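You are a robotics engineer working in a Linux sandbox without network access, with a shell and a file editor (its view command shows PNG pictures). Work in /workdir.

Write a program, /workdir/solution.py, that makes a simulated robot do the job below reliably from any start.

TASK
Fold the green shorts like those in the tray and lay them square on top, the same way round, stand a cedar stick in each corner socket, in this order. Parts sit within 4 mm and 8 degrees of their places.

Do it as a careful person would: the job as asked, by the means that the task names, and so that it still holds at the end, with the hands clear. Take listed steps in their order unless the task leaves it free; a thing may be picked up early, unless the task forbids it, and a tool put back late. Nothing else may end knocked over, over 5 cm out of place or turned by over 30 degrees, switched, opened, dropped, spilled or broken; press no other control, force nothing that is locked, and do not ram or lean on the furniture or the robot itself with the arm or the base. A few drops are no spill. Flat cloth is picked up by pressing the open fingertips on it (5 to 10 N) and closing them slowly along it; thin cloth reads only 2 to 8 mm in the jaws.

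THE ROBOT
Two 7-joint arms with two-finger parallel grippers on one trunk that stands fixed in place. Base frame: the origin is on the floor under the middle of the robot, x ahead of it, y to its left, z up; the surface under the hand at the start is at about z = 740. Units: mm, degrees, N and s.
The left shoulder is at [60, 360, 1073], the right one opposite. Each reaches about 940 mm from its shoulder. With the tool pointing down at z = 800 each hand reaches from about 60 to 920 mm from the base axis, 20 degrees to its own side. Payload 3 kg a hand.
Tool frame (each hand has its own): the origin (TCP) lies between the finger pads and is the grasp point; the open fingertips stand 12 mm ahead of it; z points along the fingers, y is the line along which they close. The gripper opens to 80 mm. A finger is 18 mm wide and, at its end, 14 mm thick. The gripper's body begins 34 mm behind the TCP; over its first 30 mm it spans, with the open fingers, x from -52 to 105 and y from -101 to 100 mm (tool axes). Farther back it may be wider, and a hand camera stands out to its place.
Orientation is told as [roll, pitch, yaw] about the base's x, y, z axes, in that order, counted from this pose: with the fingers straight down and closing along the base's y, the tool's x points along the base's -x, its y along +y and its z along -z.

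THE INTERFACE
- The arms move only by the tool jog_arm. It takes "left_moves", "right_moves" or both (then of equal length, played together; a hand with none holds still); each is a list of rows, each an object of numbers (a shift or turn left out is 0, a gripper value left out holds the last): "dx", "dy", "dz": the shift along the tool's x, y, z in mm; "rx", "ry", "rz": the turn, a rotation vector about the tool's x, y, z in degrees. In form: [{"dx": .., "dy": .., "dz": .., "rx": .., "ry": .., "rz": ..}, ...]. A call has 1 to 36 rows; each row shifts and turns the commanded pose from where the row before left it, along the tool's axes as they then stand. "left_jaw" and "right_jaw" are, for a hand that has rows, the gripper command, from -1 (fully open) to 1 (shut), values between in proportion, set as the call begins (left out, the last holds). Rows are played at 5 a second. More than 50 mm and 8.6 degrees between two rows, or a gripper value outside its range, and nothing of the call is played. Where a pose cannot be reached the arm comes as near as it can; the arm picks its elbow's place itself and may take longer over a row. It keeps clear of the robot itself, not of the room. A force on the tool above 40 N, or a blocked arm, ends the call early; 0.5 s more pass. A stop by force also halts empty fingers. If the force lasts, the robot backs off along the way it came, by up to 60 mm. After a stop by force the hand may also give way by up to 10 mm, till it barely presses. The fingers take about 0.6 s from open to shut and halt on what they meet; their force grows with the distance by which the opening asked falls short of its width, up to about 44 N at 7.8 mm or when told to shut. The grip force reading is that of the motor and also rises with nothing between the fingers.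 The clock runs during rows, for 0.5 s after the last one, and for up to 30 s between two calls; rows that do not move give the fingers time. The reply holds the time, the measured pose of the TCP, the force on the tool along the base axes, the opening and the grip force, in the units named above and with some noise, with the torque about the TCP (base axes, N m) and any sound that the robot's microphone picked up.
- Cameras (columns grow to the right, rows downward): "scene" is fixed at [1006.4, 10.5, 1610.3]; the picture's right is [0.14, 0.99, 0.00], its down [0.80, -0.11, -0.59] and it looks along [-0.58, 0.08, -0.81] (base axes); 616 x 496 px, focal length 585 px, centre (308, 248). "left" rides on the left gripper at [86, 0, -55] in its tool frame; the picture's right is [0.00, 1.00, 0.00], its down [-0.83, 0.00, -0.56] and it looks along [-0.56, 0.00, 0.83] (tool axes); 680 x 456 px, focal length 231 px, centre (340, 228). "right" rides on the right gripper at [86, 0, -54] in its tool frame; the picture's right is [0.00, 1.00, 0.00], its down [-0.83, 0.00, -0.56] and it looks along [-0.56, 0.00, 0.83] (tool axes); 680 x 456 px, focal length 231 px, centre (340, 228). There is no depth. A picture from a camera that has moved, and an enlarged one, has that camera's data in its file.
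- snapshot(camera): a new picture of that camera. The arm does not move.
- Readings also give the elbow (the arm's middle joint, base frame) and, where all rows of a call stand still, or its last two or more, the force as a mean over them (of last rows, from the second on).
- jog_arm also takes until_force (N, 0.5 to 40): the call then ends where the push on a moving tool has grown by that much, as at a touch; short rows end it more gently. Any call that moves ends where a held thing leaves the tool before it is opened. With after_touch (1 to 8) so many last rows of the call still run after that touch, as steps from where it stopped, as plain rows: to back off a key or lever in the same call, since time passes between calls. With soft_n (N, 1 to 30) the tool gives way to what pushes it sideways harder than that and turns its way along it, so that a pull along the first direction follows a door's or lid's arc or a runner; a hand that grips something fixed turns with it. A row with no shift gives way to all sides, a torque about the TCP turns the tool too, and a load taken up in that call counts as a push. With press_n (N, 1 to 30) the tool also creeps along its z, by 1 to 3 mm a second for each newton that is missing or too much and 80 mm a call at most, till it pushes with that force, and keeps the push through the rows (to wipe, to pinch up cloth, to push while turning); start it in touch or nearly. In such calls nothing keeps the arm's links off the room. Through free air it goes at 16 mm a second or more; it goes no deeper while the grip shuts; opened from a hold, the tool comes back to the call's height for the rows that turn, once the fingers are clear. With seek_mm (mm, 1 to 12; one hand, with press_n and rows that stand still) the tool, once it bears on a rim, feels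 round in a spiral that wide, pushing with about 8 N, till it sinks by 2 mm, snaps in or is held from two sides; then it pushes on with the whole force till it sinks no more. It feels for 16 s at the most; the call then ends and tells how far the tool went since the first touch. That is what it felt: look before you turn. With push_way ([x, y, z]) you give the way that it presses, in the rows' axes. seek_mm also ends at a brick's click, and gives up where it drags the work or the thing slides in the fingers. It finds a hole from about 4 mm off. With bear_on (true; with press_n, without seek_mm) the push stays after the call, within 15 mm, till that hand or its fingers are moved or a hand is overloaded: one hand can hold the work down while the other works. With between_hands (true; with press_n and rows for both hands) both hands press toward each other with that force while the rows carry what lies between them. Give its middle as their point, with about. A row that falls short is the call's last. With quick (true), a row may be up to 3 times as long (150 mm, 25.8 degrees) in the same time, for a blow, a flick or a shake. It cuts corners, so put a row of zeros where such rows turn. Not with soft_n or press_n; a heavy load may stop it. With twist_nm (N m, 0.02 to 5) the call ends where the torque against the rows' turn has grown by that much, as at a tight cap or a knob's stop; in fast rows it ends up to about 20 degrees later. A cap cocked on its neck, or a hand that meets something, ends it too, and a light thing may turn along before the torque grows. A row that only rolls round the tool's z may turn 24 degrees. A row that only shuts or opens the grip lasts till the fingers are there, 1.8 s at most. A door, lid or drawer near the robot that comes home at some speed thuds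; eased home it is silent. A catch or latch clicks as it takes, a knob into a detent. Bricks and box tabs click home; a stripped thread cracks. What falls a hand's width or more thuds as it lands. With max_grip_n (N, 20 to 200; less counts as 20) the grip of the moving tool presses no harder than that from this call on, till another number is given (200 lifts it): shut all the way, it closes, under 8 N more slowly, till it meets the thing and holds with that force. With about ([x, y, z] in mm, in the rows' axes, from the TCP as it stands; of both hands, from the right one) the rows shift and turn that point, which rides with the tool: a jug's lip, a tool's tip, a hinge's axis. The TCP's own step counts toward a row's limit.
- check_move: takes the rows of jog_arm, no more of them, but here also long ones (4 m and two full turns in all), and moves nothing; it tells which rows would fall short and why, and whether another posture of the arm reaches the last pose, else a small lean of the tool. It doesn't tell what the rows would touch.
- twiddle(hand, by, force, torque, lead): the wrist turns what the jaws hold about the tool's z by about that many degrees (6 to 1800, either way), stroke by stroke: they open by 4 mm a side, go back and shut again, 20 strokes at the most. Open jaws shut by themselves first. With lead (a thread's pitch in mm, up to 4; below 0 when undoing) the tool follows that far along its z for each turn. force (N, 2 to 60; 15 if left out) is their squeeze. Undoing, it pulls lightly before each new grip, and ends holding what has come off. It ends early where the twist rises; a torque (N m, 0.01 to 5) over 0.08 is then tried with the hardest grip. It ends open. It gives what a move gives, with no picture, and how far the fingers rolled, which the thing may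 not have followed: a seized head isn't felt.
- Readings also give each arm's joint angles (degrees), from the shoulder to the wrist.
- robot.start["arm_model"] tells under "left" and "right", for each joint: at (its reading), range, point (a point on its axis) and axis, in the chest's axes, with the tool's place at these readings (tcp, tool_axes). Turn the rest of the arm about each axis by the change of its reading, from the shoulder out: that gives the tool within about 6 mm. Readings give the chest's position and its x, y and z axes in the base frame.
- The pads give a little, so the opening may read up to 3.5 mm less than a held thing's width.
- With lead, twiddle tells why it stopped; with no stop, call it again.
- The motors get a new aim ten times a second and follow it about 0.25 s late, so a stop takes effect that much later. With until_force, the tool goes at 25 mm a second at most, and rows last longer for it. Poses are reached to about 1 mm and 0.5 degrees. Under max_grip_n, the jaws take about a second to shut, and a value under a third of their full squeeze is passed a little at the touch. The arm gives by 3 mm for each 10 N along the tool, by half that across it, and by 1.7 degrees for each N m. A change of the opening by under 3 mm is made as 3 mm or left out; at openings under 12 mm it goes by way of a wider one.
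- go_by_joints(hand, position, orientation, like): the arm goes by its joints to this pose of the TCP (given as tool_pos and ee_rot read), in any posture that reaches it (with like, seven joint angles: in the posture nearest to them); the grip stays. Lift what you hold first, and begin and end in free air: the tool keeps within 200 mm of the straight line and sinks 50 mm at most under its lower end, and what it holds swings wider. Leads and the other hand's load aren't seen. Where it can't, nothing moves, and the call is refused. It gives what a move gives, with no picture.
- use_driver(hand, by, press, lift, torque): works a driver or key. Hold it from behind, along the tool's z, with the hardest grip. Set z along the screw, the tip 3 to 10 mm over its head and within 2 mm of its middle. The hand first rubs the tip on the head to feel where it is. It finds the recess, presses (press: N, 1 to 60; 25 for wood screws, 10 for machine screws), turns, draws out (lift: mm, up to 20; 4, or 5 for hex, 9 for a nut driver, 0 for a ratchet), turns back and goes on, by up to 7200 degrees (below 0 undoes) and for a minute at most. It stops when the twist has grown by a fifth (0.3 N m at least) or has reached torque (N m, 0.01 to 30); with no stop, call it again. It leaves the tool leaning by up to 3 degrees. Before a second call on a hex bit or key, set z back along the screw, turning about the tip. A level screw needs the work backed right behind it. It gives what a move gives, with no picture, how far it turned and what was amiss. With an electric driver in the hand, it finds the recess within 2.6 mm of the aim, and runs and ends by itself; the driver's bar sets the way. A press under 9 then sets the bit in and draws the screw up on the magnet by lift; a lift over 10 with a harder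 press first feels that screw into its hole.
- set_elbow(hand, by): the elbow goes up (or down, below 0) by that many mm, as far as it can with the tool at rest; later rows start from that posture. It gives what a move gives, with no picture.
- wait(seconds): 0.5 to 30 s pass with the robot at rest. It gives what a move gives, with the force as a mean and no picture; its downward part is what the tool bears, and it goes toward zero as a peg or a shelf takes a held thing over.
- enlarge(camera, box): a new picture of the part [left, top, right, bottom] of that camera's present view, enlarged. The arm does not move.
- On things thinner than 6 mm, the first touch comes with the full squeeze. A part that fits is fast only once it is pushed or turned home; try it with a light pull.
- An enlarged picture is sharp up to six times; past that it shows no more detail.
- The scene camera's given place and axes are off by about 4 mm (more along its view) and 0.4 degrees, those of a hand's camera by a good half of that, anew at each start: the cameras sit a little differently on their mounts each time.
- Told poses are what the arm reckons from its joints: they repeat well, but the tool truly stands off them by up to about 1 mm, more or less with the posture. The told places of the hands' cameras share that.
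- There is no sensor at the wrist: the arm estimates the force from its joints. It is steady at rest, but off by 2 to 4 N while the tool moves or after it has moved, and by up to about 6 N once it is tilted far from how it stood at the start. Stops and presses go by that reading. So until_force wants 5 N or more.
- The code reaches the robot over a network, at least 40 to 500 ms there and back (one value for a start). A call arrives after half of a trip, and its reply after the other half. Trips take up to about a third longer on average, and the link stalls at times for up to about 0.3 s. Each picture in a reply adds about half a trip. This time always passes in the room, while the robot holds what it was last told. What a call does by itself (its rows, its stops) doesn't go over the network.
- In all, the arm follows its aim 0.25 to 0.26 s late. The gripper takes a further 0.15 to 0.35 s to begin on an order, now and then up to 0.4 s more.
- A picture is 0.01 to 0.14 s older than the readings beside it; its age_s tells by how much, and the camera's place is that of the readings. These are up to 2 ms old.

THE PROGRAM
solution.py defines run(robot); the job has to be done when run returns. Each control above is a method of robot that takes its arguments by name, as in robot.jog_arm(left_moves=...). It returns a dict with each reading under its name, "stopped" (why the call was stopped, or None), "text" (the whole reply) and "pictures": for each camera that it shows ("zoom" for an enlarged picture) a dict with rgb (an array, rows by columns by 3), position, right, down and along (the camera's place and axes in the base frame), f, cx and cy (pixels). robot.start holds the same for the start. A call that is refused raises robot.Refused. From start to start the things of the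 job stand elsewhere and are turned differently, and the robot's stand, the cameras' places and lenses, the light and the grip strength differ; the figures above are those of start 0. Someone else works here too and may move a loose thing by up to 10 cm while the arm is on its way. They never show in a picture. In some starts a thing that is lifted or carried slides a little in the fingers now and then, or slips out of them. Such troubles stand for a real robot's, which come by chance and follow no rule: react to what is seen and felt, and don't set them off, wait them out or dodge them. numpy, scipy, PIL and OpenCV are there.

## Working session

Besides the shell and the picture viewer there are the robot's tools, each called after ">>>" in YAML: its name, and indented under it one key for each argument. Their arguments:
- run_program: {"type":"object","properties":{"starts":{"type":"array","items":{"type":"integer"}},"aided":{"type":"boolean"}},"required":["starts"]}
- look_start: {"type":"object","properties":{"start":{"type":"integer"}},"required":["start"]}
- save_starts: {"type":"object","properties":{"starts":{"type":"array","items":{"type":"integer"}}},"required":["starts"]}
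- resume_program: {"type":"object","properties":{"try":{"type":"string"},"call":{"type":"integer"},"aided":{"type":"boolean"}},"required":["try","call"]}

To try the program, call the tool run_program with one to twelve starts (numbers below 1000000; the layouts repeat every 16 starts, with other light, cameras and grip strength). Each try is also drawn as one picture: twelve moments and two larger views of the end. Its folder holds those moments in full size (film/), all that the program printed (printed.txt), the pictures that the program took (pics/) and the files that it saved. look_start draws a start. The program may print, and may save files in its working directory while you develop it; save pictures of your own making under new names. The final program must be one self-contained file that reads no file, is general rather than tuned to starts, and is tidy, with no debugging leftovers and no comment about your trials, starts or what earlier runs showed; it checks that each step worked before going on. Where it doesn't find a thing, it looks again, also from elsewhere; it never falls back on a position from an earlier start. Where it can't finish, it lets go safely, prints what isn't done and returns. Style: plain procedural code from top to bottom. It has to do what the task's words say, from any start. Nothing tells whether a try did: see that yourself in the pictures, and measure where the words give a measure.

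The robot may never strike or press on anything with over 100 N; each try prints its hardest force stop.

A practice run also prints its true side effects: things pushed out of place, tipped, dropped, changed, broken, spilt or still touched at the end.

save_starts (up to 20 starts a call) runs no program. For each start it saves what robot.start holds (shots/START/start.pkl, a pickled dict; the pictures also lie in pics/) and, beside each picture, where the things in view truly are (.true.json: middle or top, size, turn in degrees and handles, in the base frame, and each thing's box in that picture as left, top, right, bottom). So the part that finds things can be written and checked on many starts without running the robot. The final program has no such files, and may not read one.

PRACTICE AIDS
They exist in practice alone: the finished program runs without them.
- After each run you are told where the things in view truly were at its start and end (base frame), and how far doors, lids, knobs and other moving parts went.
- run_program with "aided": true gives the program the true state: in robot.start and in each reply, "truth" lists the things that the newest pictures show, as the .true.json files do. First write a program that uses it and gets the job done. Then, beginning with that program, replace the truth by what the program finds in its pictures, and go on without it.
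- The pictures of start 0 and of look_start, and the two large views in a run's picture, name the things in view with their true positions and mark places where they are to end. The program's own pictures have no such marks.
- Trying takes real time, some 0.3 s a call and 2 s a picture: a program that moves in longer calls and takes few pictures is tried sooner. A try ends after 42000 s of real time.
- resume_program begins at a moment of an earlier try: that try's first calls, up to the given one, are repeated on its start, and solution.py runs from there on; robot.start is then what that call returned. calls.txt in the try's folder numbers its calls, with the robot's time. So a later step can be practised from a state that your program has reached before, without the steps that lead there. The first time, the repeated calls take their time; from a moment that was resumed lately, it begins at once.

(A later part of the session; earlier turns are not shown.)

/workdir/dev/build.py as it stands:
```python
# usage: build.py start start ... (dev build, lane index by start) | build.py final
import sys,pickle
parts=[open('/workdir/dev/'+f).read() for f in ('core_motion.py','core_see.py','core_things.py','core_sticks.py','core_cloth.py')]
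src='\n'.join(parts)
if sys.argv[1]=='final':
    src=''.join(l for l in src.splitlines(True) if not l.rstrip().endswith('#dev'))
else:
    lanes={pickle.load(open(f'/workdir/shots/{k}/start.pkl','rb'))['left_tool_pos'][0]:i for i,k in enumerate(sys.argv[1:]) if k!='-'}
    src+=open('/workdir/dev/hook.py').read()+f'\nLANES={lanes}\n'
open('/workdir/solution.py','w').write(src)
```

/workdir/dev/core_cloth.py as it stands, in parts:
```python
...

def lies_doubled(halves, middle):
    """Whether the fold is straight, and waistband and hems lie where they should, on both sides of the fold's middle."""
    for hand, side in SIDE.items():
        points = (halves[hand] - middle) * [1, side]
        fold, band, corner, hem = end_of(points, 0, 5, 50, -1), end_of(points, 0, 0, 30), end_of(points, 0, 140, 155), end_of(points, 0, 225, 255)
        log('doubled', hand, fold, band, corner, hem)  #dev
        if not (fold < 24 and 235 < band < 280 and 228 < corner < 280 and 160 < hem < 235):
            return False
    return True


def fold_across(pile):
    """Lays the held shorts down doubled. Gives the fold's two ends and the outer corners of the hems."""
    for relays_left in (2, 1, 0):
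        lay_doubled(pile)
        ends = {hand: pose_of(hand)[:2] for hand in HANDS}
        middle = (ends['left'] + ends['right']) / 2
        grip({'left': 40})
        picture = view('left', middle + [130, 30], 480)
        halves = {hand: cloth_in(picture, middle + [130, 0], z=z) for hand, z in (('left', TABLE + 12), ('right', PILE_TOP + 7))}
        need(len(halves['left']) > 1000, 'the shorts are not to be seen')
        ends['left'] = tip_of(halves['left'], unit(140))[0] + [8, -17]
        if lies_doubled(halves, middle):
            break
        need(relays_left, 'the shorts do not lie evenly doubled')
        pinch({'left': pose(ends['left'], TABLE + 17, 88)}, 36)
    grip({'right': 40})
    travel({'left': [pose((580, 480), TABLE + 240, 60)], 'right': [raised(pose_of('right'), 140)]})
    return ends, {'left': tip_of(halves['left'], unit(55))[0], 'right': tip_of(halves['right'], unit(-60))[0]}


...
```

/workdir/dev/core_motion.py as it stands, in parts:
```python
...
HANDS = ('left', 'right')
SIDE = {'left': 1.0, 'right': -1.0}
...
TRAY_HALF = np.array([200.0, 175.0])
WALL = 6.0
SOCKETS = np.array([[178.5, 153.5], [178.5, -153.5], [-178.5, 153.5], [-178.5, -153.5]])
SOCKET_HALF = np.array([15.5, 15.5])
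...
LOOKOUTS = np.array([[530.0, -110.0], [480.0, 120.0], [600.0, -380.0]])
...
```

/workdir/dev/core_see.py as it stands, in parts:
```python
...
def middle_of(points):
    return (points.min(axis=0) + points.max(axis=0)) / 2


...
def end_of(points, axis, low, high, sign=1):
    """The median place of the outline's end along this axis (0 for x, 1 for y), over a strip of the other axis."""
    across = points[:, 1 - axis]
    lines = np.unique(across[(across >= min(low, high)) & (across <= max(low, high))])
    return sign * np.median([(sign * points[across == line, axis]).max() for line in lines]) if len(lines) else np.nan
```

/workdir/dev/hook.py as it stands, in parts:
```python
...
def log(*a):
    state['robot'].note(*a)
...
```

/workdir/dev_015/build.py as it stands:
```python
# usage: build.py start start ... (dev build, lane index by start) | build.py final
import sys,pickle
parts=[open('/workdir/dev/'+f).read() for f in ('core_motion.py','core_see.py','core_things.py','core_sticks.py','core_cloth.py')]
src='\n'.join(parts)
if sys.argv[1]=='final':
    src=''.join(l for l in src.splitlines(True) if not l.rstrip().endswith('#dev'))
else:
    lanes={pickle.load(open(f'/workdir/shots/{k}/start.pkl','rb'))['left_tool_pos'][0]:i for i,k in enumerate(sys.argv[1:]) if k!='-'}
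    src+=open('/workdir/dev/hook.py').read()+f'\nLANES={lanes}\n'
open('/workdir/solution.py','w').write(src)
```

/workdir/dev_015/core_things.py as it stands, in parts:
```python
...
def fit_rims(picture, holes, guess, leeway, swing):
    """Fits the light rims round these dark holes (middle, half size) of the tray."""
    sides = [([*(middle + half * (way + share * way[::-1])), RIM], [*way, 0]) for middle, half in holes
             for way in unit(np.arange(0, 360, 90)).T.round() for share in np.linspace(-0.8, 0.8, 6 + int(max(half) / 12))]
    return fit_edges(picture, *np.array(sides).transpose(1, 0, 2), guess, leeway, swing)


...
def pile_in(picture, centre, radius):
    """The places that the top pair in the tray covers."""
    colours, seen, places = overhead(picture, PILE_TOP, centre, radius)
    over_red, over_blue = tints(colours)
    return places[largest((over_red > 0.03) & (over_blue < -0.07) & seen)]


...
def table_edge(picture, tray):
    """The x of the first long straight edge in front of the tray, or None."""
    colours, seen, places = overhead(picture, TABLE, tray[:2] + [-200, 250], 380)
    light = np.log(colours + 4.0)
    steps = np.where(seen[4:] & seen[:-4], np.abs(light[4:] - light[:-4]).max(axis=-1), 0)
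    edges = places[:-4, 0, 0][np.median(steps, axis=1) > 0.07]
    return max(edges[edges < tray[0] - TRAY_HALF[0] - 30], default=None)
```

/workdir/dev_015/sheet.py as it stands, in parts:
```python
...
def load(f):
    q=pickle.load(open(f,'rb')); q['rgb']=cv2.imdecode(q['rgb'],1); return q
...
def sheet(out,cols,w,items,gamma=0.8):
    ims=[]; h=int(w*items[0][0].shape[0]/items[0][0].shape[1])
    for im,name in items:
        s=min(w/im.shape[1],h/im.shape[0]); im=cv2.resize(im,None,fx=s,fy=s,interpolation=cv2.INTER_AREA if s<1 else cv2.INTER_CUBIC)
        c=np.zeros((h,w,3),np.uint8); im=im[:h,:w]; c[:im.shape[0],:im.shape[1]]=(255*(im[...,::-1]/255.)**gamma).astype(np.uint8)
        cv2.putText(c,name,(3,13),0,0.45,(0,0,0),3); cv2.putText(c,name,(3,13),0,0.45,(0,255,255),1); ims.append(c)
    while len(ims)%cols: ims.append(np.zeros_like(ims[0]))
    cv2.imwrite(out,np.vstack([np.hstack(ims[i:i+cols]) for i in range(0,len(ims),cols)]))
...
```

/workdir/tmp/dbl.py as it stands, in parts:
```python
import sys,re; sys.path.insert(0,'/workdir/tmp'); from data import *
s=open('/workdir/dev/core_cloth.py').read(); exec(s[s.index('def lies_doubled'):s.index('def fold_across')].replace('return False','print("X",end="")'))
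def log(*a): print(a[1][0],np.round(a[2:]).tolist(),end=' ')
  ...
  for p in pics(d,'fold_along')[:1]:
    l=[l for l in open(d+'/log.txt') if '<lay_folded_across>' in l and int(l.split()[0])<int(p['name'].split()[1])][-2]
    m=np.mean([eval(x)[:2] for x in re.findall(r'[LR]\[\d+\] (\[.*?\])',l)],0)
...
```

```bash
cd /workdir && python - <<'E'
s=open('dev/core_cloth.py').read()
a=s.index('def lies_doubled'); b=s.index('def fold_across')
s=s[:a]+'''def lies_doubled(halves, middle):
    """Whether the fold is straight, and waistband and hems lie where they should, on both sides of the fold's middle."""
    left, right = ((halves[hand] - middle) * [1, SIDE[hand]] for hand in HANDS)
    sag, band = end_of(right, 0, 5, 50, -1), end_of(right, 0, 0, 30)
    corners, hems = ([end_of(half, 0, *strip) for half in (left, right)] for strip in ((140, 155), (225, 255)))
    log('doubled', sag, band, corners, hems)  #dev
    return sag < 27 and 232 < band < 276 and min(corners) > band - 26 and 160 < min(hems) and max(hems) < 226


'''+s[b:]
open('dev/core_cloth.py','w').write(s)
E
cat > tmp/reg2.py <<'E'
import sys; sys.path.insert(0,'/workdir/tmp'); from data import *
for d in sys.argv[1:]:
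    p=load(sorted(glob.glob(d+'/p[0-9]*.pkl'))[0]); P=pile_in(p,LOOKOUTS[0],600); t0=time.time()
    holes = [(0, TRAY_HALF - WALL)] + [(socket, SOCKET_HALF) for socket in SOCKETS]
    f,sc=fit_rims(p,holes,np.array([*middle_of(P),0]),40,20); print(f.round().tolist(),round(sc,2),round(table_edge(p,f)-f[0]),round(time.time()-t0,1),end=' | ')
E
python tmp/reg2.py runs/015_*; python dev/build.py 9 10 11 15 4 0 2 3 6 12 8 7
```

```text
[737.0, -150.0, -0.0] 0.7 -324 3.3 | [633.0, -205.0, -0.0] 0.81 -324 3.7 | [586.0, -151.0, -0.0] 0.79 -324 2.5 | [785.0, -99.0, 0.0] 0.65 -322 1.9 | [637.0, -150.0, -0.0] 0.67 -326 3.6 | [735.0, -250.0, -0.0] 0.76 -322 3.7 | [735.0, -302.0, -0.0] 0.64 -326 2.9 | [685.0, -200.0, -0.0] 0.79 -324 2.0 | [783.0, -302.0, -0.0] 0.62 -322 2.7 | [687.0, -99.0, -0.0] 0.72 -322 2.6 | [785.0, -202.0, 0.0] 0.69 -326 3.6 | [539.0, -146.0, -0.0] 0.73 -322 3.4 | 
```

>>> run_program:
  starts: [9,10,11,15,4,0,2,3,6,12,8,7]
  aided: true

```text
start 9: the program ran to its end; ended at 944 s after 352 calls; force stops 2, the hardest at 212 N; side effects: none; picture: runs/016_start9/film.png
truly, at the start (base frame, mm): green shorts middle [463.0, 287.0, 765.0], its own corners (two of the hem, then the upper outer ends) [[503.0, 216.0, 741.0], [488.0, 356.0, 741.0], [463.0, 325.0, 773.0], [481.0, 288.0, 750.0]], the middle of its top edge [485.0, 395.0, 751.0], 25% lying open; cedar stick middle [282.0, -164.0, 771.0], turned -129.0 degrees; cedar stick middle [252.0, -71.0, 771.0], turned -87.0 degrees; cedar stick middle [262.0, 116.0, 771.0], turned -14.0 degrees; cedar stick middle [236.0, -267.0, 771.0], turned 46.0 degrees; folded blue shorts middle [536.0, -148.0, 770.0], turned -89.0 degrees; folded beige shorts middle [520.0, -159.0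, 754.0], turned -91.0 degrees; storage tray middle [535.0, -150.0, 758.0], turned -90.0 degrees
truly, at the end (base frame, mm): green shorts middle [602.0, 162.0, 773.0], its own corners (two of the hem, then the upper outer ends) [[632.0, 255.0, 760.0], [736.0, 64.0, 749.0], [531.0, 232.0, 742.0], [532.0, 246.0, 749.0]], the middle of its top edge [698.0, 205.0, 755.0], 17% lying open; cedar stick middle [716.0, -303.0, 777.0], turned -90.0 degrees; cedar stick middle [356.0, -301.0, 777.0], turned 180.0 degrees; cedar stick middle [358.0, 7.0, 777.0], turned -90.0 degrees; cedar stick middle [715.0, 5.0, 777.0], turned -90.0 degrees; folded blue shorts middle [538.0, -147.0, 770.0], turned -90.0 degrees; storage tray middle [537.0, -148.0, 758.0], turned -90.0 degrees; folded beige shorts middle [522.0, -158.0, 754.0], turned -91.0 degrees
Starting the fold again: the side seams are not caught
Starting the fold again: the cloth slipped from a hand
folded False empty 0

start 10: the program ran to its end; ended at 832 s after 333 calls; force stops 0; side effects: none; picture: runs/016_start10/film.png
truly, at the start (base frame, mm): green shorts middle [623.0, 313.0, 765.0], its own corners (two of the hem, then the upper outer ends) [[670.0, 246.0, 741.0], [641.0, 384.0, 741.0], [619.0, 351.0, 773.0], [641.0, 316.0, 750.0]], the middle of its top edge [634.0, 423.0, 751.0], 25% lying open; cedar stick middle [354.0, -73.0, 771.0], turned 155.0 degrees; cedar stick middle [398.0, -181.0, 771.0], turned 17.0 degrees; cedar stick middle [371.0, -325.0, 771.0], turned 37.0 degrees; cedar stick middle [383.0, -127.0, 771.0], turned -107.0 degrees; folded blue shorts middle [636.0, -198.0, 770.0], turned -89.0 degrees; folded beige shorts middle [620.0, -209.0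, 754.0], turned -91.0 degrees; storage tray middle [635.0, -200.0, 758.0], turned -90.0 degrees
truly, at the end (base frame, mm): green shorts middle [660.0, 181.0, 759.0], its own corners (two of the hem, then the upper outer ends) [[782.0, 218.0, 744.0], [613.0, 232.0, 815.0], [458.0, 130.0, 745.0], [806.0, 258.0, 745.0]], the middle of its top edge [623.0, 231.0, 742.0], 28% lying open; cedar stick middle [460.0, -50.0, 777.0], turned 89.0 degrees; cedar stick middle [813.0, -364.0, 777.0], turned -91.0 degrees; cedar stick middle [819.0, -58.0, 777.0], turned -1.0 degrees; cedar stick middle [456.0, -357.0, 777.0], turned -90.0 degrees; folded blue shorts middle [637.0, -206.0, 770.0], turned -90.0 degrees; folded beige shorts middle [621.0, -218.0, 754.0], turned -92.0 degrees; storage tray middle [636.0, -208.0, 758.0], turned -91.0 degrees
Starting the fold again: the cloth slipped from a hand
Starting the fold again: the shorts do not fall open
folded False empty 0

start 11: the program ran to its end; ended at 922 s after 356 calls; force stops 0; side effects: none; picture: runs/016_start11/film.png
truly, at the start (base frame, mm): green shorts middle [556.0, 377.0, 765.0], its own corners (two of the hem, then the upper outer ends) [[611.0, 317.0, 741.0], [565.0, 450.0, 741.0], [547.0, 414.0, 773.0], [573.0, 382.0, 750.0]], the middle of its top edge [553.0, 487.0, 751.0], 25% lying open; cedar stick middle [308.0, -240.0, 771.0], turned 68.0 degrees; cedar stick middle [409.0, 78.0, 771.0], turned -10.0 degrees; cedar stick middle [332.0, -163.0, 771.0], turned -84.0 degrees; cedar stick middle [301.0, -25.0, 771.0], turned 142.0 degrees; folded blue shorts middle [586.0, -148.0, 770.0], turned -89.0 degrees; folded beige shorts middle [570.0, -159.0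, 754.0], turned -91.0 degrees; storage tray middle [585.0, -150.0, 758.0], turned -90.0 degrees
truly, at the end (base frame, mm): green shorts middle [565.0, -124.0, 790.0], its own corners (two of the hem, then the upper outer ends) [[630.0, -290.0, 800.0], [637.0, -314.0, 783.0], [709.0, -171.0, 791.0], [545.0, -27.0, 810.0]], the middle of its top edge [700.0, 10.0, 801.0], 29% lying open; cedar stick middle [768.0, 0.0, 777.0], turned 90.0 degrees; cedar stick middle [409.0, 3.0, 777.0], turned -90.0 degrees; cedar stick middle [765.0, -307.0, 777.0], turned -90.0 degrees; cedar stick middle [408.0, -304.0, 777.0], turned 90.0 degrees; folded blue shorts middle [588.0, -151.0, 770.0], turned -90.0 degrees; storage tray middle [587.0, -153.0, 758.0], turned -90.0 degrees; folded beige shorts middle [572.0, -163.0, 754.0], turned -91.0 degrees
Starting the fold again: the shorts do not lie square on the pile
Starting the fold again: the shorts do not lie smooth
folded False empty 0

start 15: the program ran to its end; ended at 715 s after 269 calls; force stops 0; side effects: none; picture: runs/016_start15/film.png
truly, at the start (base frame, mm): green shorts middle [537.0, 290.0, 765.0], its own corners (two of the hem, then the upper outer ends) [[555.0, 211.0, 741.0], [580.0, 350.0, 741.0], [548.0, 327.0, 773.0], [555.0, 287.0, 750.0]], the middle of its top edge [588.0, 388.0, 751.0], 25% lying open; cedar stick middle [353.0, 115.0, 771.0], turned -119.0 degrees; cedar stick middle [356.0, 29.0, 771.0], turned 131.0 degrees; cedar stick middle [338.0, -95.0, 771.0], turned 128.0 degrees; cedar stick middle [396.0, -305.0, 771.0], turned 8.0 degrees; folded blue shorts middle [636.0, -148.0, 770.0], turned -89.0 degrees; folded beige shorts middle [620.0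, -159.0, 754.0], turned -91.0 degrees; storage tray middle [635.0, -150.0, 758.0], turned -90.0 degrees
truly, at the end (base frame, mm): green shorts middle [620.0, -127.0, 791.0], its own corners (two of the hem, then the upper outer ends) [[699.0, -295.0, 780.0], [651.0, -303.0, 784.0], [760.0, -166.0, 802.0], [747.0, -166.0, 794.0]], the middle of its top edge [762.0, 11.0, 792.0], 30% lying open; cedar stick middle [459.0, 2.0, 777.0], turned 180.0 degrees; cedar stick middle [457.0, -305.0, 777.0], turned -1.0 degrees; cedar stick middle [812.0, -311.0, 777.0], turned -1.0 degrees; cedar stick middle [819.0, -4.0, 777.0], turned 88.0 degrees; folded blue shorts middle [638.0, -153.0, 770.0], turned -90.0 degrees; storage tray middle [637.0, -155.0, 758.0], turned -91.0 degrees; folded beige shorts middle [622.0, -165.0, 754.0], turned -92.0 degrees
folded True empty 0

start 4: the program ran to its end; ended at 901 s after 356 calls; force stops 0; side effects: none; picture: runs/016_start4/film.png
truly, at the start (base frame, mm): green shorts middle [672.0, 314.0, 765.0], its own corners (two of the hem, then the upper outer ends) [[681.0, 233.0, 741.0], [721.0, 369.0, 741.0], [686.0, 349.0, 773.0], [689.0, 308.0, 750.0]], the middle of its top edge [733.0, 405.0, 751.0], 25% lying open; cedar stick middle [413.0, -273.0, 771.0], turned 174.0 degrees; cedar stick middle [450.0, 24.0, 771.0], turned -94.0 degrees; cedar stick middle [431.0, -187.0, 771.0], turned -157.0 degrees; cedar stick middle [403.0, -97.0, 771.0], turned 63.0 degrees; folded blue shorts middle [686.0, -198.0, 770.0], turned -89.0 degrees; folded beige shorts middle [670.0, -209.0, 754.0], turned -91.0 degrees; storage tray middle [685.0, -200.0, 758.0], turned -90.0 degrees
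truly, at the end (base frame, mm): green shorts middle [667.0, -172.0, 790.0], its own corners (two of the hem, then the upper outer ends) [[742.0, -358.0, 792.0], [745.0, -362.0, 782.0], [798.0, -222.0, 780.0], [688.0, -99.0, 813.0]], the middle of its top edge [796.0, -33.0, 790.0], 29% lying open; cedar stick middle [865.0, -50.0, 777.0], turned 180.0 degrees; cedar stick middle [509.0, -48.0, 777.0], turned 1.0 degrees; cedar stick middle [864.0, -358.0, 777.0], turned -90.0 degrees; cedar stick middle [507.0, -354.0, 777.0], turned 180.0 degrees; folded blue shorts middle [686.0, -202.0, 770.0], turned -90.0 degrees; folded beige shorts middle [670.0, -213.0, 754.0], turned -91.0 degrees; storage tray middle [685.0, -203.0, 758.0], turned -90.0 degrees
Starting the fold again: the shorts do not lie square on the pile
missed pick_up_shorts left
Starting the fold again: the shorts do not lie square on the pile
folded False empty 0

start 0: the program ran to its end; ended at 685 s after 288 calls; force stops 0; side effects: none; picture: runs/016_start0/film.png
truly, at the start (base frame, mm): green shorts middle [628.0, 281.0, 765.0], its own corners (two of the hem, then the upper outer ends) [[675.0, 215.0, 741.0], [645.0, 353.0, 741.0], [623.0, 319.0, 773.0], [645.0, 284.0, 750.0]], the middle of its top edge [637.0, 391.0, 751.0], 25% lying open; cedar stick middle [456.0, -48.0, 771.0], turned -107.0 degrees; cedar stick middle [465.0, -102.0, 771.0], turned -147.0 degrees; cedar stick middle [451.0, 175.0, 771.0], turned 14.0 degrees; cedar stick middle [491.0, -277.0, 771.0], turned 28.0 degrees; folded blue shorts middle [736.0, -148.0, 770.0], turned -89.0 degrees; folded beige shorts middle [720.0, -159.0, 754.0], turned -91.0 degrees; storage tray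 middle [735.0, -150.0, 758.0], turned -90.0 degrees
truly, at the end (base frame, mm): green shorts middle [717.0, -129.0, 789.0], its own corners (two of the hem, then the upper outer ends) [[802.0, -301.0, 778.0], [768.0, -306.0, 789.0], [856.0, -170.0, 805.0], [846.0, -153.0, 787.0]], the middle of its top edge [844.0, 14.0, 792.0], 29% lying open; cedar stick middle [557.0, -304.0, 777.0], turned 0.0 degrees; cedar stick middle [914.0, -306.0, 777.0], turned -90.0 degrees; cedar stick middle [557.0, 3.0, 777.0], turned 90.0 degrees; cedar stick middle [914.0, 1.0, 777.0], turned 90.0 degrees; folded blue shorts middle [735.0, -150.0, 770.0], turned -89.0 degrees; folded beige shorts middle [720.0, -162.0, 754.0], turned -91.0 degrees; storage tray middle [734.0, -152.0, 758.0], turned -90.0 degrees
folded True empty 0

start 2: the program ran to its end; ended at 899 s after 376 calls; force stops 0; side effects: none; picture: runs/016_start2/film.png
truly, at the start (base frame, mm): green shorts middle [731.0, 193.0, 765.0], its own corners (two of the hem, then the upper outer ends) [[780.0, 128.0, 741.0], [746.0, 266.0, 741.0], [726.0, 231.0, 773.0], [749.0, 197.0, 750.0]], the middle of its top edge [738.0, 303.0, 751.0], 25% lying open; cedar stick middle [549.0, 1.0, 771.0], turned 148.0 degrees; cedar stick middle [494.0, 10.0, 771.0], turned -130.0 degrees; cedar stick middle [478.0, -338.0, 771.0], turned -103.0 degrees; cedar stick middle [458.0, -260.0, 771.0], turned 73.0 degrees; folded blue shorts middle [736.0, -248.0, 770.0], turned -89.0 degrees; folded beige shorts middle [720.0, -259.0, 754.0], turned -91.0 degrees; storage tray middle [735.0, -250.0, 758.0], turned -90.0 degrees
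truly, at the end (base frame, mm): green shorts middle [714.0, -222.0, 789.0], its own corners (two of the hem, then the upper outer ends) [[788.0, -397.0, 787.0], [802.0, -391.0, 786.0], [845.0, -265.0, 792.0], [854.0, -250.0, 808.0]], the middle of its top edge [841.0, -79.0, 790.0], 29% lying open; cedar stick middle [556.0, -97.0, 777.0], turned -90.0 degrees; cedar stick middle [556.0, -402.0, 777.0], turned 0.0 degrees; cedar stick middle [913.0, -95.0, 777.0], turned 0.0 degrees; cedar stick middle [913.0, -403.0, 777.0], turned 90.0 degrees; folded blue shorts middle [734.0, -247.0, 770.0], turned -89.0 degrees; folded beige shorts middle [718.0, -258.0, 754.0], turned -91.0 degrees; storage tray middle [733.0, -249.0, 758.0], turned -90.0 degrees
Starting the fold again: the shorts do not lie smooth
folded True empty 0

start 3: the program ran to its end; ended at 824 s after 331 calls; force stops 0; side effects: none; picture: runs/016_start3/film.png
truly, at the start (base frame, mm): green shorts middle [689.0, 146.0, 765.0], its own corners (two of the hem, then the upper outer ends) [[697.0, 65.0, 741.0], [740.0, 199.0, 741.0], [705.0, 181.0, 773.0], [706.0, 140.0, 750.0]], the middle of its top edge [753.0, 236.0, 751.0], 25% lying open; cedar stick middle [588.0, 4.0, 771.0], turned 108.0 degrees; cedar stick middle [444.0, -179.0, 771.0], turned -70.0 degrees; cedar stick middle [477.0, -462.0, 771.0], turned 144.0 degrees; cedar stick middle [498.0, -401.0, 771.0], turned -67.0 degrees; folded blue shorts middle [736.0, -298.0, 770.0], turned -89.0 degrees; folded beige shorts middle [720.0, -309.0, 754.0], turned -91.0 degrees; storage tray middle [735.0, -300.0, 758.0], turned -90.0 degrees
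truly, at the end (base frame, mm): green shorts middle [598.0, 216.0, 773.0], its own corners (two of the hem, then the upper outer ends) [[597.0, 111.0, 742.0], [508.0, 179.0, 753.0], [672.0, 296.0, 748.0], [614.0, 161.0, 762.0]], the middle of its top edge [660.0, 222.0, 742.0], 16% lying open; cedar stick middle [558.0, -145.0, 777.0], turned -180.0 degrees; cedar stick middle [556.0, -453.0, 777.0], turned 90.0 degrees; cedar stick middle [914.0, -146.0, 777.0], turned 180.0 degrees; cedar stick middle [912.0, -453.0, 777.0], turned 180.0 degrees; folded blue shorts middle [734.0, -297.0, 770.0], turned -90.0 degrees; folded beige shorts middle [718.0, -308.0, 754.0], turned -91.0 degrees; storage tray middle [734.0, -299.0, 758.0], turned -90.0 degrees
Starting the fold again: the shorts do not lie evenly doubled
folded False empty 0

start 6: the program ran to its end; ended at 1931 s after 1013 calls; force stops 1, the hardest at 49 N; side effects: none; picture: runs/016_start6/film.png
truly, at the start (base frame, mm): green shorts middle [744.0, 178.0, 765.0], its own corners (two of the hem, then the upper outer ends) [[739.0, 97.0, 741.0], [803.0, 223.0, 741.0], [765.0, 211.0, 773.0], [760.0, 170.0, 750.0]], the middle of its top edge [821.0, 257.0, 751.0], 25% lying open; cedar stick middle [514.0, -158.0, 771.0], turned -68.0 degrees; cedar stick middle [526.0, -476.0, 771.0], turned -129.0 degrees; cedar stick middle [543.0, -237.0, 771.0], turned 85.0 degrees; cedar stick middle [542.0, -392.0, 771.0], turned 163.0 degrees; folded blue shorts middle [786.0, -298.0, 770.0], turned -89.0 degrees; folded beige shorts middle [770.0, -309.0, 754.0], turned -91.0 degrees; storage tray middle [785.0, -300.0, 758.0], turned -90.0 degrees
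truly, at the end (base frame, mm): green shorts middle [649.0, 180.0, 764.0], its own corners (two of the hem, then the upper outer ends) [[574.0, 195.0, 788.0], [625.0, 292.0, 742.0], [601.0, 253.0, 742.0], [570.0, 187.0, 769.0]], the middle of its top edge [723.0, 213.0, 781.0], 21% lying open; cedar stick middle [518.0, -508.0, 771.0], turned -3.0 degrees; cedar stick middle [963.0, -147.0, 777.0], turned -91.0 degrees; cedar stick middle [597.0, -523.0, 771.0], turned 0.0 degrees; cedar stick middle [962.0, -455.0, 777.0], turned 180.0 degrees; folded blue shorts middle [783.0, -299.0, 770.0], turned -89.0 degrees; folded beige shorts middle [767.0, -310.0, 754.0], turned -91.0 degrees; storage tray middle [783.0, -301.0, 758.0], turned -90.0 degrees
Starting the fold again: the shorts do not lie flat
Starting the fold again: a hand cannot get to the cloth
Starting the fold again: a hand cannot get to the cloth
Starting the fold again: a hand cannot get to the cloth
folded False empty 2

start 12: the program ran to its end; ended at 779 s after 339 calls; force stops 0; side effects: none; picture: runs/016_start12/film.png
truly, at the start (base frame, mm): green shorts middle [681.0, 309.0, 765.0], its own corners (two of the hem, then the upper outer ends) [[699.0, 230.0, 741.0], [724.0, 369.0, 741.0], [692.0, 346.0, 773.0], [699.0, 306.0, 750.0]], the middle of its top edge [732.0, 407.0, 751.0], 25% lying open; cedar stick middle [536.0, -179.0, 771.0], turned -34.0 degrees; cedar stick middle [495.0, -247.0, 771.0], turned 117.0 degrees; cedar stick middle [534.0, -57.0, 771.0], turned 56.0 degrees; cedar stick middle [490.0, 107.0, 771.0], turned 56.0 degrees; folded blue shorts middle [786.0, -98.0, 770.0], turned -89.0 degrees; folded beige shorts middle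 [770.0, -109.0, 754.0], turned -91.0 degrees; storage tray middle [785.0, -100.0, 758.0], turned -90.0 degrees
truly, at the end (base frame, mm): green shorts middle [567.0, 174.0, 747.0], its own corners (two of the hem, then the upper outer ends) [[637.0, 147.0, 741.0], [440.0, 130.0, 532.0], [495.0, 251.0, 743.0], [566.0, 179.0, 741.0]], the middle of its top edge [520.0, 110.0, 743.0], 22% lying open; cedar stick middle [964.0, -254.0, 777.0], turned 0.0 degrees; cedar stick middle [962.0, 51.0, 777.0], turned -90.0 degrees; cedar stick middle [607.0, -253.0, 777.0], turned -90.0 degrees; cedar stick middle [607.0, 54.0, 777.0], turned 180.0 degrees; folded blue shorts middle [786.0, -99.0, 770.0], turned -89.0 degrees; folded beige shorts middle [771.0, -110.0, 754.0], turned -91.0 degrees; storage tray middle [785.0, -101.0, 758.0], turned -90.0 degrees
Starting the fold again: the shorts do not lie square on the pile
Starting the fold again: a hand cannot get to the cloth
Starting the fold again: the cloth slipped from a hand
folded False empty 0

start 8: the program ran to its end; ended at 836 s after 323 calls; force stops 0; side effects: none; picture: runs/016_start8/film.png
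truly, at the start (base frame, mm): green shorts middle [745.0, 306.0, 765.0], its own corners (two of the hem, then the upper outer ends) [[739.0, 225.0, 741.0], [804.0, 350.0, 741.0], [766.0, 338.0, 773.0], [760.0, 297.0, 750.0]], the middle of its top edge [823.0, 384.0, 751.0], 25% lying open; cedar stick middle [513.0, -78.0, 771.0], turned 128.0 degrees; cedar stick middle [545.0, -208.0, 771.0], turned 169.0 degrees; cedar stick middle [580.0, 100.0, 771.0], turned -113.0 degrees; cedar stick middle [539.0, -133.0, 771.0], turned 112.0 degrees; folded blue shorts middle [786.0, -198.0, 770.0], turned -89.0 degrees; folded beige shorts middle [770.0, -209.0, 754.0], turned -91.0 degrees; storage tray middle [785.0, -200.0, 758.0], turned -90.0 degrees
truly, at the end (base frame, mm): green shorts middle [760.0, -173.0, 789.0], its own corners (two of the hem, then the upper outer ends) [[807.0, -355.0, 782.0], [838.0, -314.0, 782.0], [893.0, -228.0, 786.0], [904.0, -193.0, 805.0]], the middle of its top edge [893.0, -35.0, 785.0], 29% lying open; cedar stick middle [607.0, -354.0, 777.0], turned -90.0 degrees; cedar stick middle [962.0, -46.0, 777.0], turned -180.0 degrees; cedar stick middle [605.0, -48.0, 777.0], turned 0.0 degrees; cedar stick middle [964.0, -353.0, 777.0], turned 90.0 degrees; folded blue shorts middle [784.0, -199.0, 770.0], turned -89.0 degrees; folded beige shorts middle [768.0, -209.0, 754.0], turned -90.0 degrees; storage tray middle [783.0, -200.0, 758.0], turned -90.0 degrees
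missed take_second_corner right
missed take_second_corner right
missed take_second_corner right
Starting the fold again: the cloth is not caught
folded True empty 0

start 7: the program ran to its end; ended at 877 s after 368 calls; force stops 0; side effects: none; picture: runs/016_start7/film.png
truly, at the start (base frame, mm): green shorts middle [683.0, 333.0, 765.0], its own corners (two of the hem, then the upper outer ends) [[736.0, 272.0, 741.0], [694.0, 406.0, 741.0], [676.0, 371.0, 773.0], [701.0, 338.0, 750.0]], the middle of its top edge [684.0, 444.0, 751.0], 25% lying open; cedar stick middle [413.0, 158.0, 771.0], turned 158.0 degrees; cedar stick middle [412.0, -39.0, 771.0], turned -1.0 degrees; cedar stick middle [402.0, -188.0, 771.0], turned -20.0 degrees; cedar stick middle [409.0, -292.0, 771.0], turned 178.0 degrees; folded blue shorts middle [686.0, -98.0, 770.0], turned -89.0 degrees; folded beige shorts middle [670.0, -109.0, 754.0], turned -91.0 degrees; storage tray middle [685.0, -100.0, 758.0], turned -90.0 degrees
truly, at the end (base frame, mm): green shorts middle [662.0, -72.0, 790.0], its own corners (two of the hem, then the upper outer ends) [[704.0, -253.0, 789.0], [735.0, -256.0, 783.0], [807.0, -114.0, 788.0], [659.0, 9.0, 801.0]], the middle of its top edge [799.0, 66.0, 795.0], 29% lying open; cedar stick middle [507.0, 54.0, 777.0], turned -90.0 degrees; cedar stick middle [505.0, -254.0, 777.0], turned 90.0 degrees; cedar stick middle [862.0, -259.0, 777.0], turned 89.0 degrees; cedar stick middle [865.0, 47.0, 777.0], turned 179.0 degrees; folded blue shorts middle [686.0, -101.0, 770.0], turned -90.0 degrees; storage tray middle [684.0, -103.0, 758.0], turned -91.0 degrees; folded beige shorts middle [670.0, -113.0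, 754.0], turned -91.0 degrees
Starting the fold again: the shorts do not lie square on the pile
Starting the fold again: the shorts do not lie smooth
folded False empty 0
```

```bash
cd /workdir; cat > dev/lg.py <<'E'
# usage: lg.py rundir from to : compact log lines
import sys,re
a,b=int(sys.argv[2]),int(sys.argv[3]); n=0
for l in open(sys.argv[1]+'/log.txt'):
    if l[0].isdigit(): n=int(l.split()[0])
    if a<=n<=b:
        l=re.sub(r'(-?\d+)\.\d+',r'\1',re.sub(r'w(\d+)\.(\d)',r'w\1_\2',l.rstrip())); l=re.sub(r"jog_arm |\{\} |t=\d+ | tag=\w+|'| hand out of reach, approached as far as the arm can",'',l).replace(', ',',')
        print(l[:int(sys.argv[4]) if len(sys.argv)>4 else 300])
E
grep -n "STOP" runs/016_start9/log.txt | grep -v until_force | cut -c1-60; grep "AGAIN" -B1 runs/016_start6/log.txt | cut -c1-50
```

```text
104:91 t=217.4 jog_arm <pinch_take_first_corner> {'press_n':
294:256 t=738.8 jog_arm <lay_doubled> {} | L[9] [875.9, 202.
386:321 t=873.9 jog_arm <carry_stick> {} | R[15] [582.7, -45
# area 169992.0
# AGAIN the shorts do not lie flat
--
# REFUSED go_by_joints it found no way there; noth
# AGAIN a hand cannot get to the cloth
--
# REFUSED go_by_joints it found no way there; noth
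# AGAIN a hand cannot get to the cloth
--
# REFUSED go_by_joints it found no way there; noth
# AGAIN a hand cannot get to the cloth
```

```bash
cd /workdir && python dev/lg.py runs/016_start9 86 93 330; grep "^91 " runs/016_start9/log.txt | cut -c150-; grep -n "^91\b" runs/016_start9/calls.txt | cut -c1-400; echo; grep -m1 -B3 "REFUSED" runs/016_start6/log.txt | cut -c1-40
```

```text
86 <take_first_corner> | L[12] [607,336,1106] [0,21,-2] F[-1,-1,-2] w60_3 q[3,13,0,93,0,95,0]
87 snapshot <take_first_corner> {camera: left} TRUE H[[689,424,742],[558,256,755]] W[[555,435,743],[605,627,767]] N[636,596,742] top816 open0
88 <pinch_take_first_corner> {left_jaw: -0} | L[14] [545,275,847] [-0,-0,-96] F[1,-1,0] w60_3 q[1,14,8,138,-4,27,-83]
89 <pinch_take_first_corner> | L[4] [546,275,757] [-0,-0,-95] F[-0,-2,-0] w60_3 q[3,28,5,135,-8,16,-80]
90 <pinch_take_first_corner> {press_n: 7,left_jaw: -0} | L[4] [546,275,753] [0,-0,-96] F[0,-2,5] w60_0 q[3,29,5,135,-8,14,-80]
91 <pinch_take_first_corner> {press_n: 7,max_grip_n: 100,left_jaw: 1} | L[5] [545,276,752] [0,0,-96] F[0,-2,1] w4_1 q[3,29,4,135,-8,15,-79] STOP stopped in row 1 (left hand): the force on the tool passed its limit at 40 N (th
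92 <pinch_take_first_corner> | L[3] [546,276,781] [0,0,-96] F[0,-0,-0] w4_1 q[2,24,6,137,-8,18,-80]
93 <experiment> | R[7] [469,-229,1130] [2,-12,79] F[-1,1,0] w36_0 q[-4,-25,15,135,20,67,-77]
 -2.1, 1.3] w4.1 q[3, 29, 4, 135, -8, 15, -79] STOP stopped in row 1 (left hand): the force on the tool passed its limit at 40 N (th
91:91 217.4 s jog_arm

179 t=470.4 jog_arm <take_second_corner>
180 t=470.4 snapshot <take_second_corner
181 t=472.4 jog_arm <pinch_take_second_c
# REFUSED go_by_joints it found no way t
```

```bash
cd /workdir && ls runs/016_start9 | grep -v pkl; cat runs/016_start9/printed.txt | cut -c1-300; grep -E "^(89|90|91) " runs/016_start9/log.txt | cut -c1-220; python dev/lg.py runs/016_start6 176 186 260; echo; grep -h "STOP" runs/01[0-6]_*/log.txt | grep press_n | cut -c1-200 | head; grep -h "press_n.*max_grip" runs/01[2-6]_*/log.txt | wc -l
```

```text
calls.txt
film
film.png
log.txt
pics
printed.txt
solution.py
Starting the fold again: the side seams are not caught
Starting the fold again: the cloth slipped from a hand
folded False empty 0
89 t=213.2 jog_arm <pinch_take_first_corner> {} | L[4] [546.1, 275.9, 757.5] [-0.2, -0.1, -95.9] F[-0.7, -2.1, -0.2] w60.3 q[3, 28, 5, 135, -8, 16, -80]
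90 t=214.9 jog_arm <pinch_take_first_corner> {'press_n': 7, 'left_jaw': -0.5} | L[4] [546.9, 275.9, 753.5] [0.3, -0.2, -96.0] F[0.1, -2.3, 5.9] w60.0 q[3, 29, 5, 135, -8, 14, -80]
91 t=217.4 jog_arm <pinch_take_first_corner> {'press_n': 7, 'max_grip_n': 100, 'left_jaw': 1.0} | L[5] [545.7, 276.7, 752.4] [0.0, 0.0, -96.2] F[0.7, -2.1, 1.3] w4.1 q[3, 29, 4, 135, -8, 15, -79] STOP stopped in row 1 (l
176 <pinch_take_first_corner> | L[3] [707,238,779] [0,0,-88] F[0,1,-0] w6_5 q[21,44,-11,100,13,37,-86]
177 <take_second_corner> | L[29] [571,-43,1490] [38,-11,-114] F[0,1,-1] w6_1 q[34,7,3,60,0,71,-71]
178 <take_second_corner> | L[23] [662,660,1119] [0,0,-110] F[0,-0,-1] w4_8 q[-2,24,-31,82,12,77,-144]
179 <take_second_corner> | R[13] [574,198,1014] [0,0,47] F[1,0,0] w60_2 q[37,45,16,61,-12,75,4]
180 snapshot <take_second_corner> {camera: right} TRUE H[[694,683,1040],[691,393,757]] W[[516,502,750],[716,703,889]] N[676,592,787] top1153 open0
181 <pinch_take_second_corner> {right_jaw: -0} | R[9] [615,270,955] [3,-11,57] F[1,-0,0] w52_4 q[43,69,13,28,-7,72,-9] !! right: row 4 (row 4: the arm is stretched; short by 23 mm and 3 degrees)
# REFUSED go_by_joints it found no way there; nothing moved
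# AGAIN a hand cannot get to the cloth
182 <put_cloth_down> {right_jaw: -0} | R[1] [615,270,955] [3,-11,57] F[1,-0,0] w60_2 q[43,69,13,27,-7,72,-8]
183 <put_cloth_down> | R[16] [610,-320,998] [0,-0,60] F[2,-0,0] w60_2 q[0,5,4,123,0,51,-55]
184 <put_cloth_down> | L[24] [653,190,849] [-1,0,-70] F[-1,-0,0] w4_8 q[31,30,-15,111,12,40,-62]
185 <put_cloth_down> {left_jaw: -0} | L[1] [652,190,849] [-0,0,-69] F[-1,0,-0] w60_5 q[31,30,-15,111,12,40,-61]
186 <put_cloth_down> | L[12] [600,520,1000] [-0,0,0] F[-0,-1,-1] w60_5 q[21,9,-39,120,7,53,-21]

38 t=87.6 jog_arm {'press_n': 12, 'max_grip_n': 200, 'left_jaw': 1.0, 'right_jaw': 1.0} | L[2] [347.2, 548.2, 754.8] [-0.3, -0.1, -84.4] F[0.4, -1.1, 1.3] w2.0 q[-26, 18, 0, 161, 25, 0, -136] | R[2] [
61 t=136.0 jog_arm {'press_n': 7, 'max_grip_n': 100, 'left_jaw': 1.0, 'right_jaw': 1.0} | L[2] [380.5, 572.4, 754.3] [-0.3, -0.6, -84.0] F[-4.5, -3.7, 13.9] w3.4 q[-27, 20, -2, 154, 15, 5, -129] | R[2
107 t=256.0 jog_arm {'press_n': 7, 'max_grip_n': 100, 'left_jaw': 1.0, 'right_jaw': 1.0} | L[5] [523.6, 495.6, 752.1] [0.0, -0.1, -44.9] F[-0.4, -0.9, 0.4] w1.9 q[5, 30, -16, 136, 30, 16, -83] | R[5] 
109 t=254.0 jog_arm {'press_n': 7, 'max_grip_n': 100, 'left_jaw': 1.0} | L[5] [526.2, 186.4, 756.8] [-0.8, 20.4, 87.9] F[3.1, -1.6, 2.2] w3.4 q[-7, 31, 25, 136, 34, 11, 68] STOP stopped in row 1 (left
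21 t=51.0 jog_arm {'press_n': 7, 'max_grip_n': 100, 'left_jaw': 1.0} | L[5] [558.1, 247.0, 752.8] [-0.1, 0.0, -87.9] F[2.7, -1.0, -1.2] w37.4 q[9, 30, 3, 132, -5, 17, -71] STOP stopped in row 1 (left 
173 t=385.5 jog_arm <socket_stick> {'press_n': 9, 'seek_mm': 5, 'right_jaw': 1.0} | R[3] [827.2, -391.4, 796.2] [-0.4, 13.3, 179.6] F[-0.4, -1.3, 1.0] w27.9 q[-35, 66, 45, 77, -57, 44, -155] STOP stop
160 t=372.6 jog_arm <socket_stick> {'press_n': 9, 'seek_mm': 5, 'right_jaw': 1.0} | R[3] [827.3, -81.4, 797.2] [-0.1, 14.2, -179.9] F[0.3, -1.2, 0.8] w28.2 q[-3, 75, 45, 56, -59, 53, -137] STOP stoppe
174 t=401.8 jog_arm <socket_stick> {'press_n': 9, 'seek_mm': 5, 'right_jaw': 1.0} | R[3] [827.8, -389.9, 796.8] [-0.2, 13.8, -179.7] F[-0.6, -0.8, 0.0] w28.2 q[-35, 67, 45, 77, -58, 44, -155] STOP sto
201 t=488.6 jog_arm <socket_stick> {'press_n': 9, 'seek_mm': 5, 'right_jaw': 1.0} | R[3] [467.7, -81.6, 797.2] [-0.1, 18.2, -178.8] F[1.0, -0.1, -0.5] w27.9 q[-3, 26, 31, 136, -84, 20, -77] STOP stopp
199 t=470.4 jog_arm <socket_stick> {'press_n': 9, 'seek_mm': 5, 'right_jaw': 1.0} | R[3] [827.9, -81.5, 796.4] [-0.4, 13.4, 180.0] F[-0.5, 0.5, 1.8] w27.9 q[-3, 76, 48, 55, -62, 55, -137] STOP stopped
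378
```

```bash
cd /workdir && grep -H "STOP" runs/016_*/log.txt | grep -v until_force | sed -E 's/runs.016_start//; s/.log.txt//; s/q\[[^]]*\]//g; s/stopped in //' | cut -c1-420; echo; python dev/lg.py runs/016_start9 252 257 250;  python dev/lg.py runs/016_start9 318 323 250
```

```text
12:34 t=61.9 jog_arm <carry_stick> {} | R[15] [587.6, -457.9, 803.9] [0.0, 13.9, 89.2] F[-1.6, -0.2, -0.7] w0.0  STOP row 15 (right hand): the held thing left the tool; the commanded pose !! stopped in row 15 (right hand): the held thing left the tool; the commanded pose is now the measured one
12:243 t=597.4 jog_arm <take_first_corner> {} | L[11] [605.0, 118.2, 1330.5] [-4.2, -7.2, 0.2] F[-1.1, -0.1, -1.6] w0.0  STOP row 6 (left hand): the held thing left the tool; the commanded pose i !! stopped in row 6 (left hand): the held thing left the tool; the commanded pose is now the measured one
12:307 t=712.9 jog_arm <carry_stick> {} | R[15] [582.3, -452.2, 836.8] [0.0, 14.2, 99.0] F[-0.2, 2.1, 0.6] w6.3  STOP row 4 (right hand): the held thing left the tool; the commanded pose  !! stopped in row 4 (right hand): the held thing left the tool; the commanded pose is now the measured one
3:23 t=50.2 jog_arm <carry_stick> {} | R[12] [624.9, -521.6, 803.0] [0.1, 14.2, 81.8] F[-1.5, -1.7, 1.4] w0.0  STOP row 10 (right hand): the held thing left the tool; the commanded pose !! stopped in row 10 (right hand): the held thing left the tool; the commanded pose is now the measured one
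3:33 t=73.0 jog_arm <carry_stick> {} | R[14] [564.6, -491.2, 889.0] [0.2, 10.4, 70.6] F[-0.1, -0.4, 0.1] w0.0  STOP row 5 (right hand): the held thing left the tool; the commanded pose  !! stopped in row 5 (right hand): the held thing left the tool; the commanded pose is now the measured one
3:43 t=93.6 jog_arm <carry_stick> {} | R[15] [502.3, -482.7, 849.5] [-0.1, -0.1, -27.3] F[0.7, 0.7, -0.8] w0.0  STOP row 4 (right hand): the held thing left the tool; the commanded pose  !! stopped in row 4 (right hand): the held thing left the tool; the commanded pose is now the measured one
3:75 t=160.4 jog_arm <carry_stick> {} | R[20] [469.2, -485.5, 803.1] [0.4, 14.1, 80.8] F[-2.1, 1.8, -0.1] w0.0  STOP row 17 (right hand): the held thing left the tool; the commanded pose !! stopped in row 17 (right hand): the held thing left the tool; the commanded pose is now the measured one
3:301 t=757.3 jog_arm <carry_stick> {} | R[15] [577.5, -520.5, 837.5] [0.0, 14.1, 99.0] F[0.4, -1.4, 0.8] w0.0  STOP row 4 (right hand): the held thing left the tool; the commanded pose  !! stopped in row 4 (right hand): the held thing left the tool; the commanded pose is now the measured one
6:229 t=597.6 jog_arm <pinch_take_first_corner> {'press_n': 7, 'max_grip_n': 100, 'left_jaw': 1.0} | L[5] [543.0, 447.9, 752.2] [0.1, 0.1, 75.4] F[-0.4, -1.4, 0.0] w32.0  STOP row 1 (left hand): the force on the tool passed its limit at 49 N (th
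7:34 t=64.2 jog_arm <carry_stick> {} | R[18] [424.7, -304.5, 803.0] [0.0, 13.8, 89.4] F[-0.6, 0.8, 1.0] w0.0  STOP row 9 (right hand): the held thing left the tool; the commanded pose  !! stopped in row 9 (right hand): the held thing left the tool; the commanded pose is now the measured one
9:91 t=217.4 jog_arm <pinch_take_first_corner> {'press_n': 7, 'max_grip_n': 100, 'left_jaw': 1.0} | L[5] [545.7, 276.7, 752.4] [0.0, 0.0, -96.2] F[0.7, -2.1, 1.3] w4.1  STOP row 1 (left hand): the force on the tool passed its limit at 40 N (th
9:256 t=738.8 jog_arm <lay_doubled> {} | L[9] [875.9, 202.3, 1072.0] [-26.6, 2.0, 87.8] F[2.1, -2.3, 0.1] w4.1  | R[9] [873.8, -326.3, 1099.0] [-22.4, -0.4, 90.1] F[-8.7, 2.6, -1.4] w4.1  STOP row 7 (right hand): the force on the tool passed its limit at 212 N (
9:321 t=873.9 jog_arm <carry_stick> {} | R[15] [582.7, -450.5, 837.4] [0.1, 14.1, 98.8] F[-1.3, 1.1, 0.6] w0.0  STOP row 4 (right hand): the held thing left the tool; the commanded pose  !! stopped in row 4 (right hand): the held thing left the tool; the commanded pose is now the measured one

252 <pinch_take_side_seams> {press_n: 7,max_grip_n: 100,left_jaw: 1,right_jaw: 1} | L[5] [615,522,754] [-0,-0,87] F[1,-1,7] w4_1 q[-16,36,0,118,-1,24,72] | R[5] [628,46,754] [-0,-0,90] F[-2,0,7] w4_1 q[15,55,23,87,-28,43,-39]
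253 <pinch_take_side_seams> | L[3] [613,522,781] [0,-0,87] F[0,-2,-0] w4_1 q[-16,33,0,120,0,26,72] | R[3] [627,46,782] [-0,-0,90] F[-1,1,0] w4_1 q[14,52,24,88,-27,44,-39]
254 <lay_doubled> | L[17] [720,172,1129] [-10,-0,88] F[1,-2,-0] w4_1 q[6,17,11,89,-7,63,108] | R[17] [721,-297,1129] [-9,0,90] F[-0,2,-0] w4_1 q[-15,14,23,94,-8,62,-79]
255 <tighten> {until_force: 6} | L[10] [721,203,1129] [-10,0,87] F[1,-5,-0] w4_1 q[4,16,11,91,-5,62,104] | R[10] [722,-328,1129] [-9,0,90] F[-1,3,1] w4_1 q[-17,13,22,95,-6,62,-83] STOP stopped in row 10 (left hand): the force on the tool changed by a
# span 532 4
256 <lay_doubled> | L[9] [875,202,1072] [-26,2,87] F[2,-2,0] w4_1 q[6,41,7,67,-9,45,104] | R[9] [873,-326,1099] [-22,-0,90] F[-8,2,-1] w4_1 q[-9,40,18,64,-15,54,-80] STOP stopped in row 7 (right hand): the force on the tool passed its limit at 212 N 
# AGAIN the cloth slipped from a hand
257 <put_cloth_down> {right_jaw: -0} | R[1] [873,-327,1100] [-22,-0,90] F[-4,-1,0] w60_0 q[-9,40,19,64,-15,54,-81]
318 <carry_stick> {right_jaw: -0} | R[4] [595,-451,870] [0,13,89] F[-0,0,1] w49_0 q[-32,19,25,128,-36,38,-68]
319 <carry_stick> | R[4] [595,-451,790] [0,14,89] F[-1,-0,1] w49_0 q[-27,30,18,125,-47,31,-60]
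320 <carry_stick> {max_grip_n: 200,right_jaw: 1} | R[1] [595,-451,790] [0,14,89] F[-0,0,1] w28_1 q[-27,30,18,125,-47,32,-59]
321 <carry_stick> | R[15] [582,-450,837] [0,14,98] F[-1,1,0] w0_0 q[-31,21,22,130,-43,31,-71] STOP stopped in row 4 (right hand): the held thing left the tool; the commanded pose  !! stopped in row 4 (right hand): the held thing left the tool; the co
322 <release_stick> {right_jaw: -0} | R[1] [583,-450,837] [0,14,98] F[-0,1,0] w46_1 q[-31,21,22,130,-43,31,-71]
323 <release_stick> | R[4] [582,-450,912] [0,14,98] F[0,0,0] w46_1 q[-35,11,27,132,-31,37,-82]
```

```bash
cd /workdir && python - <<'E'
import sys; sys.path.insert(0,'tmp'); from data import *
items=[]
for k in (9,11,10):
    s=pickle.load(open(f'shots/{k}/start.pkl','rb')); items.append((s['pictures']['scene']['rgb'],str(k)))
for k in (9,11,10,15,4,0):
    p=load(sorted(glob.glob(f'runs/016_start{k}/p[0-9]*.pkl'))[0]); items.append((p['rgb'],str(k)))
sheet('tmp/a.png',3,480,items)
E
```

```text
(no output)
```

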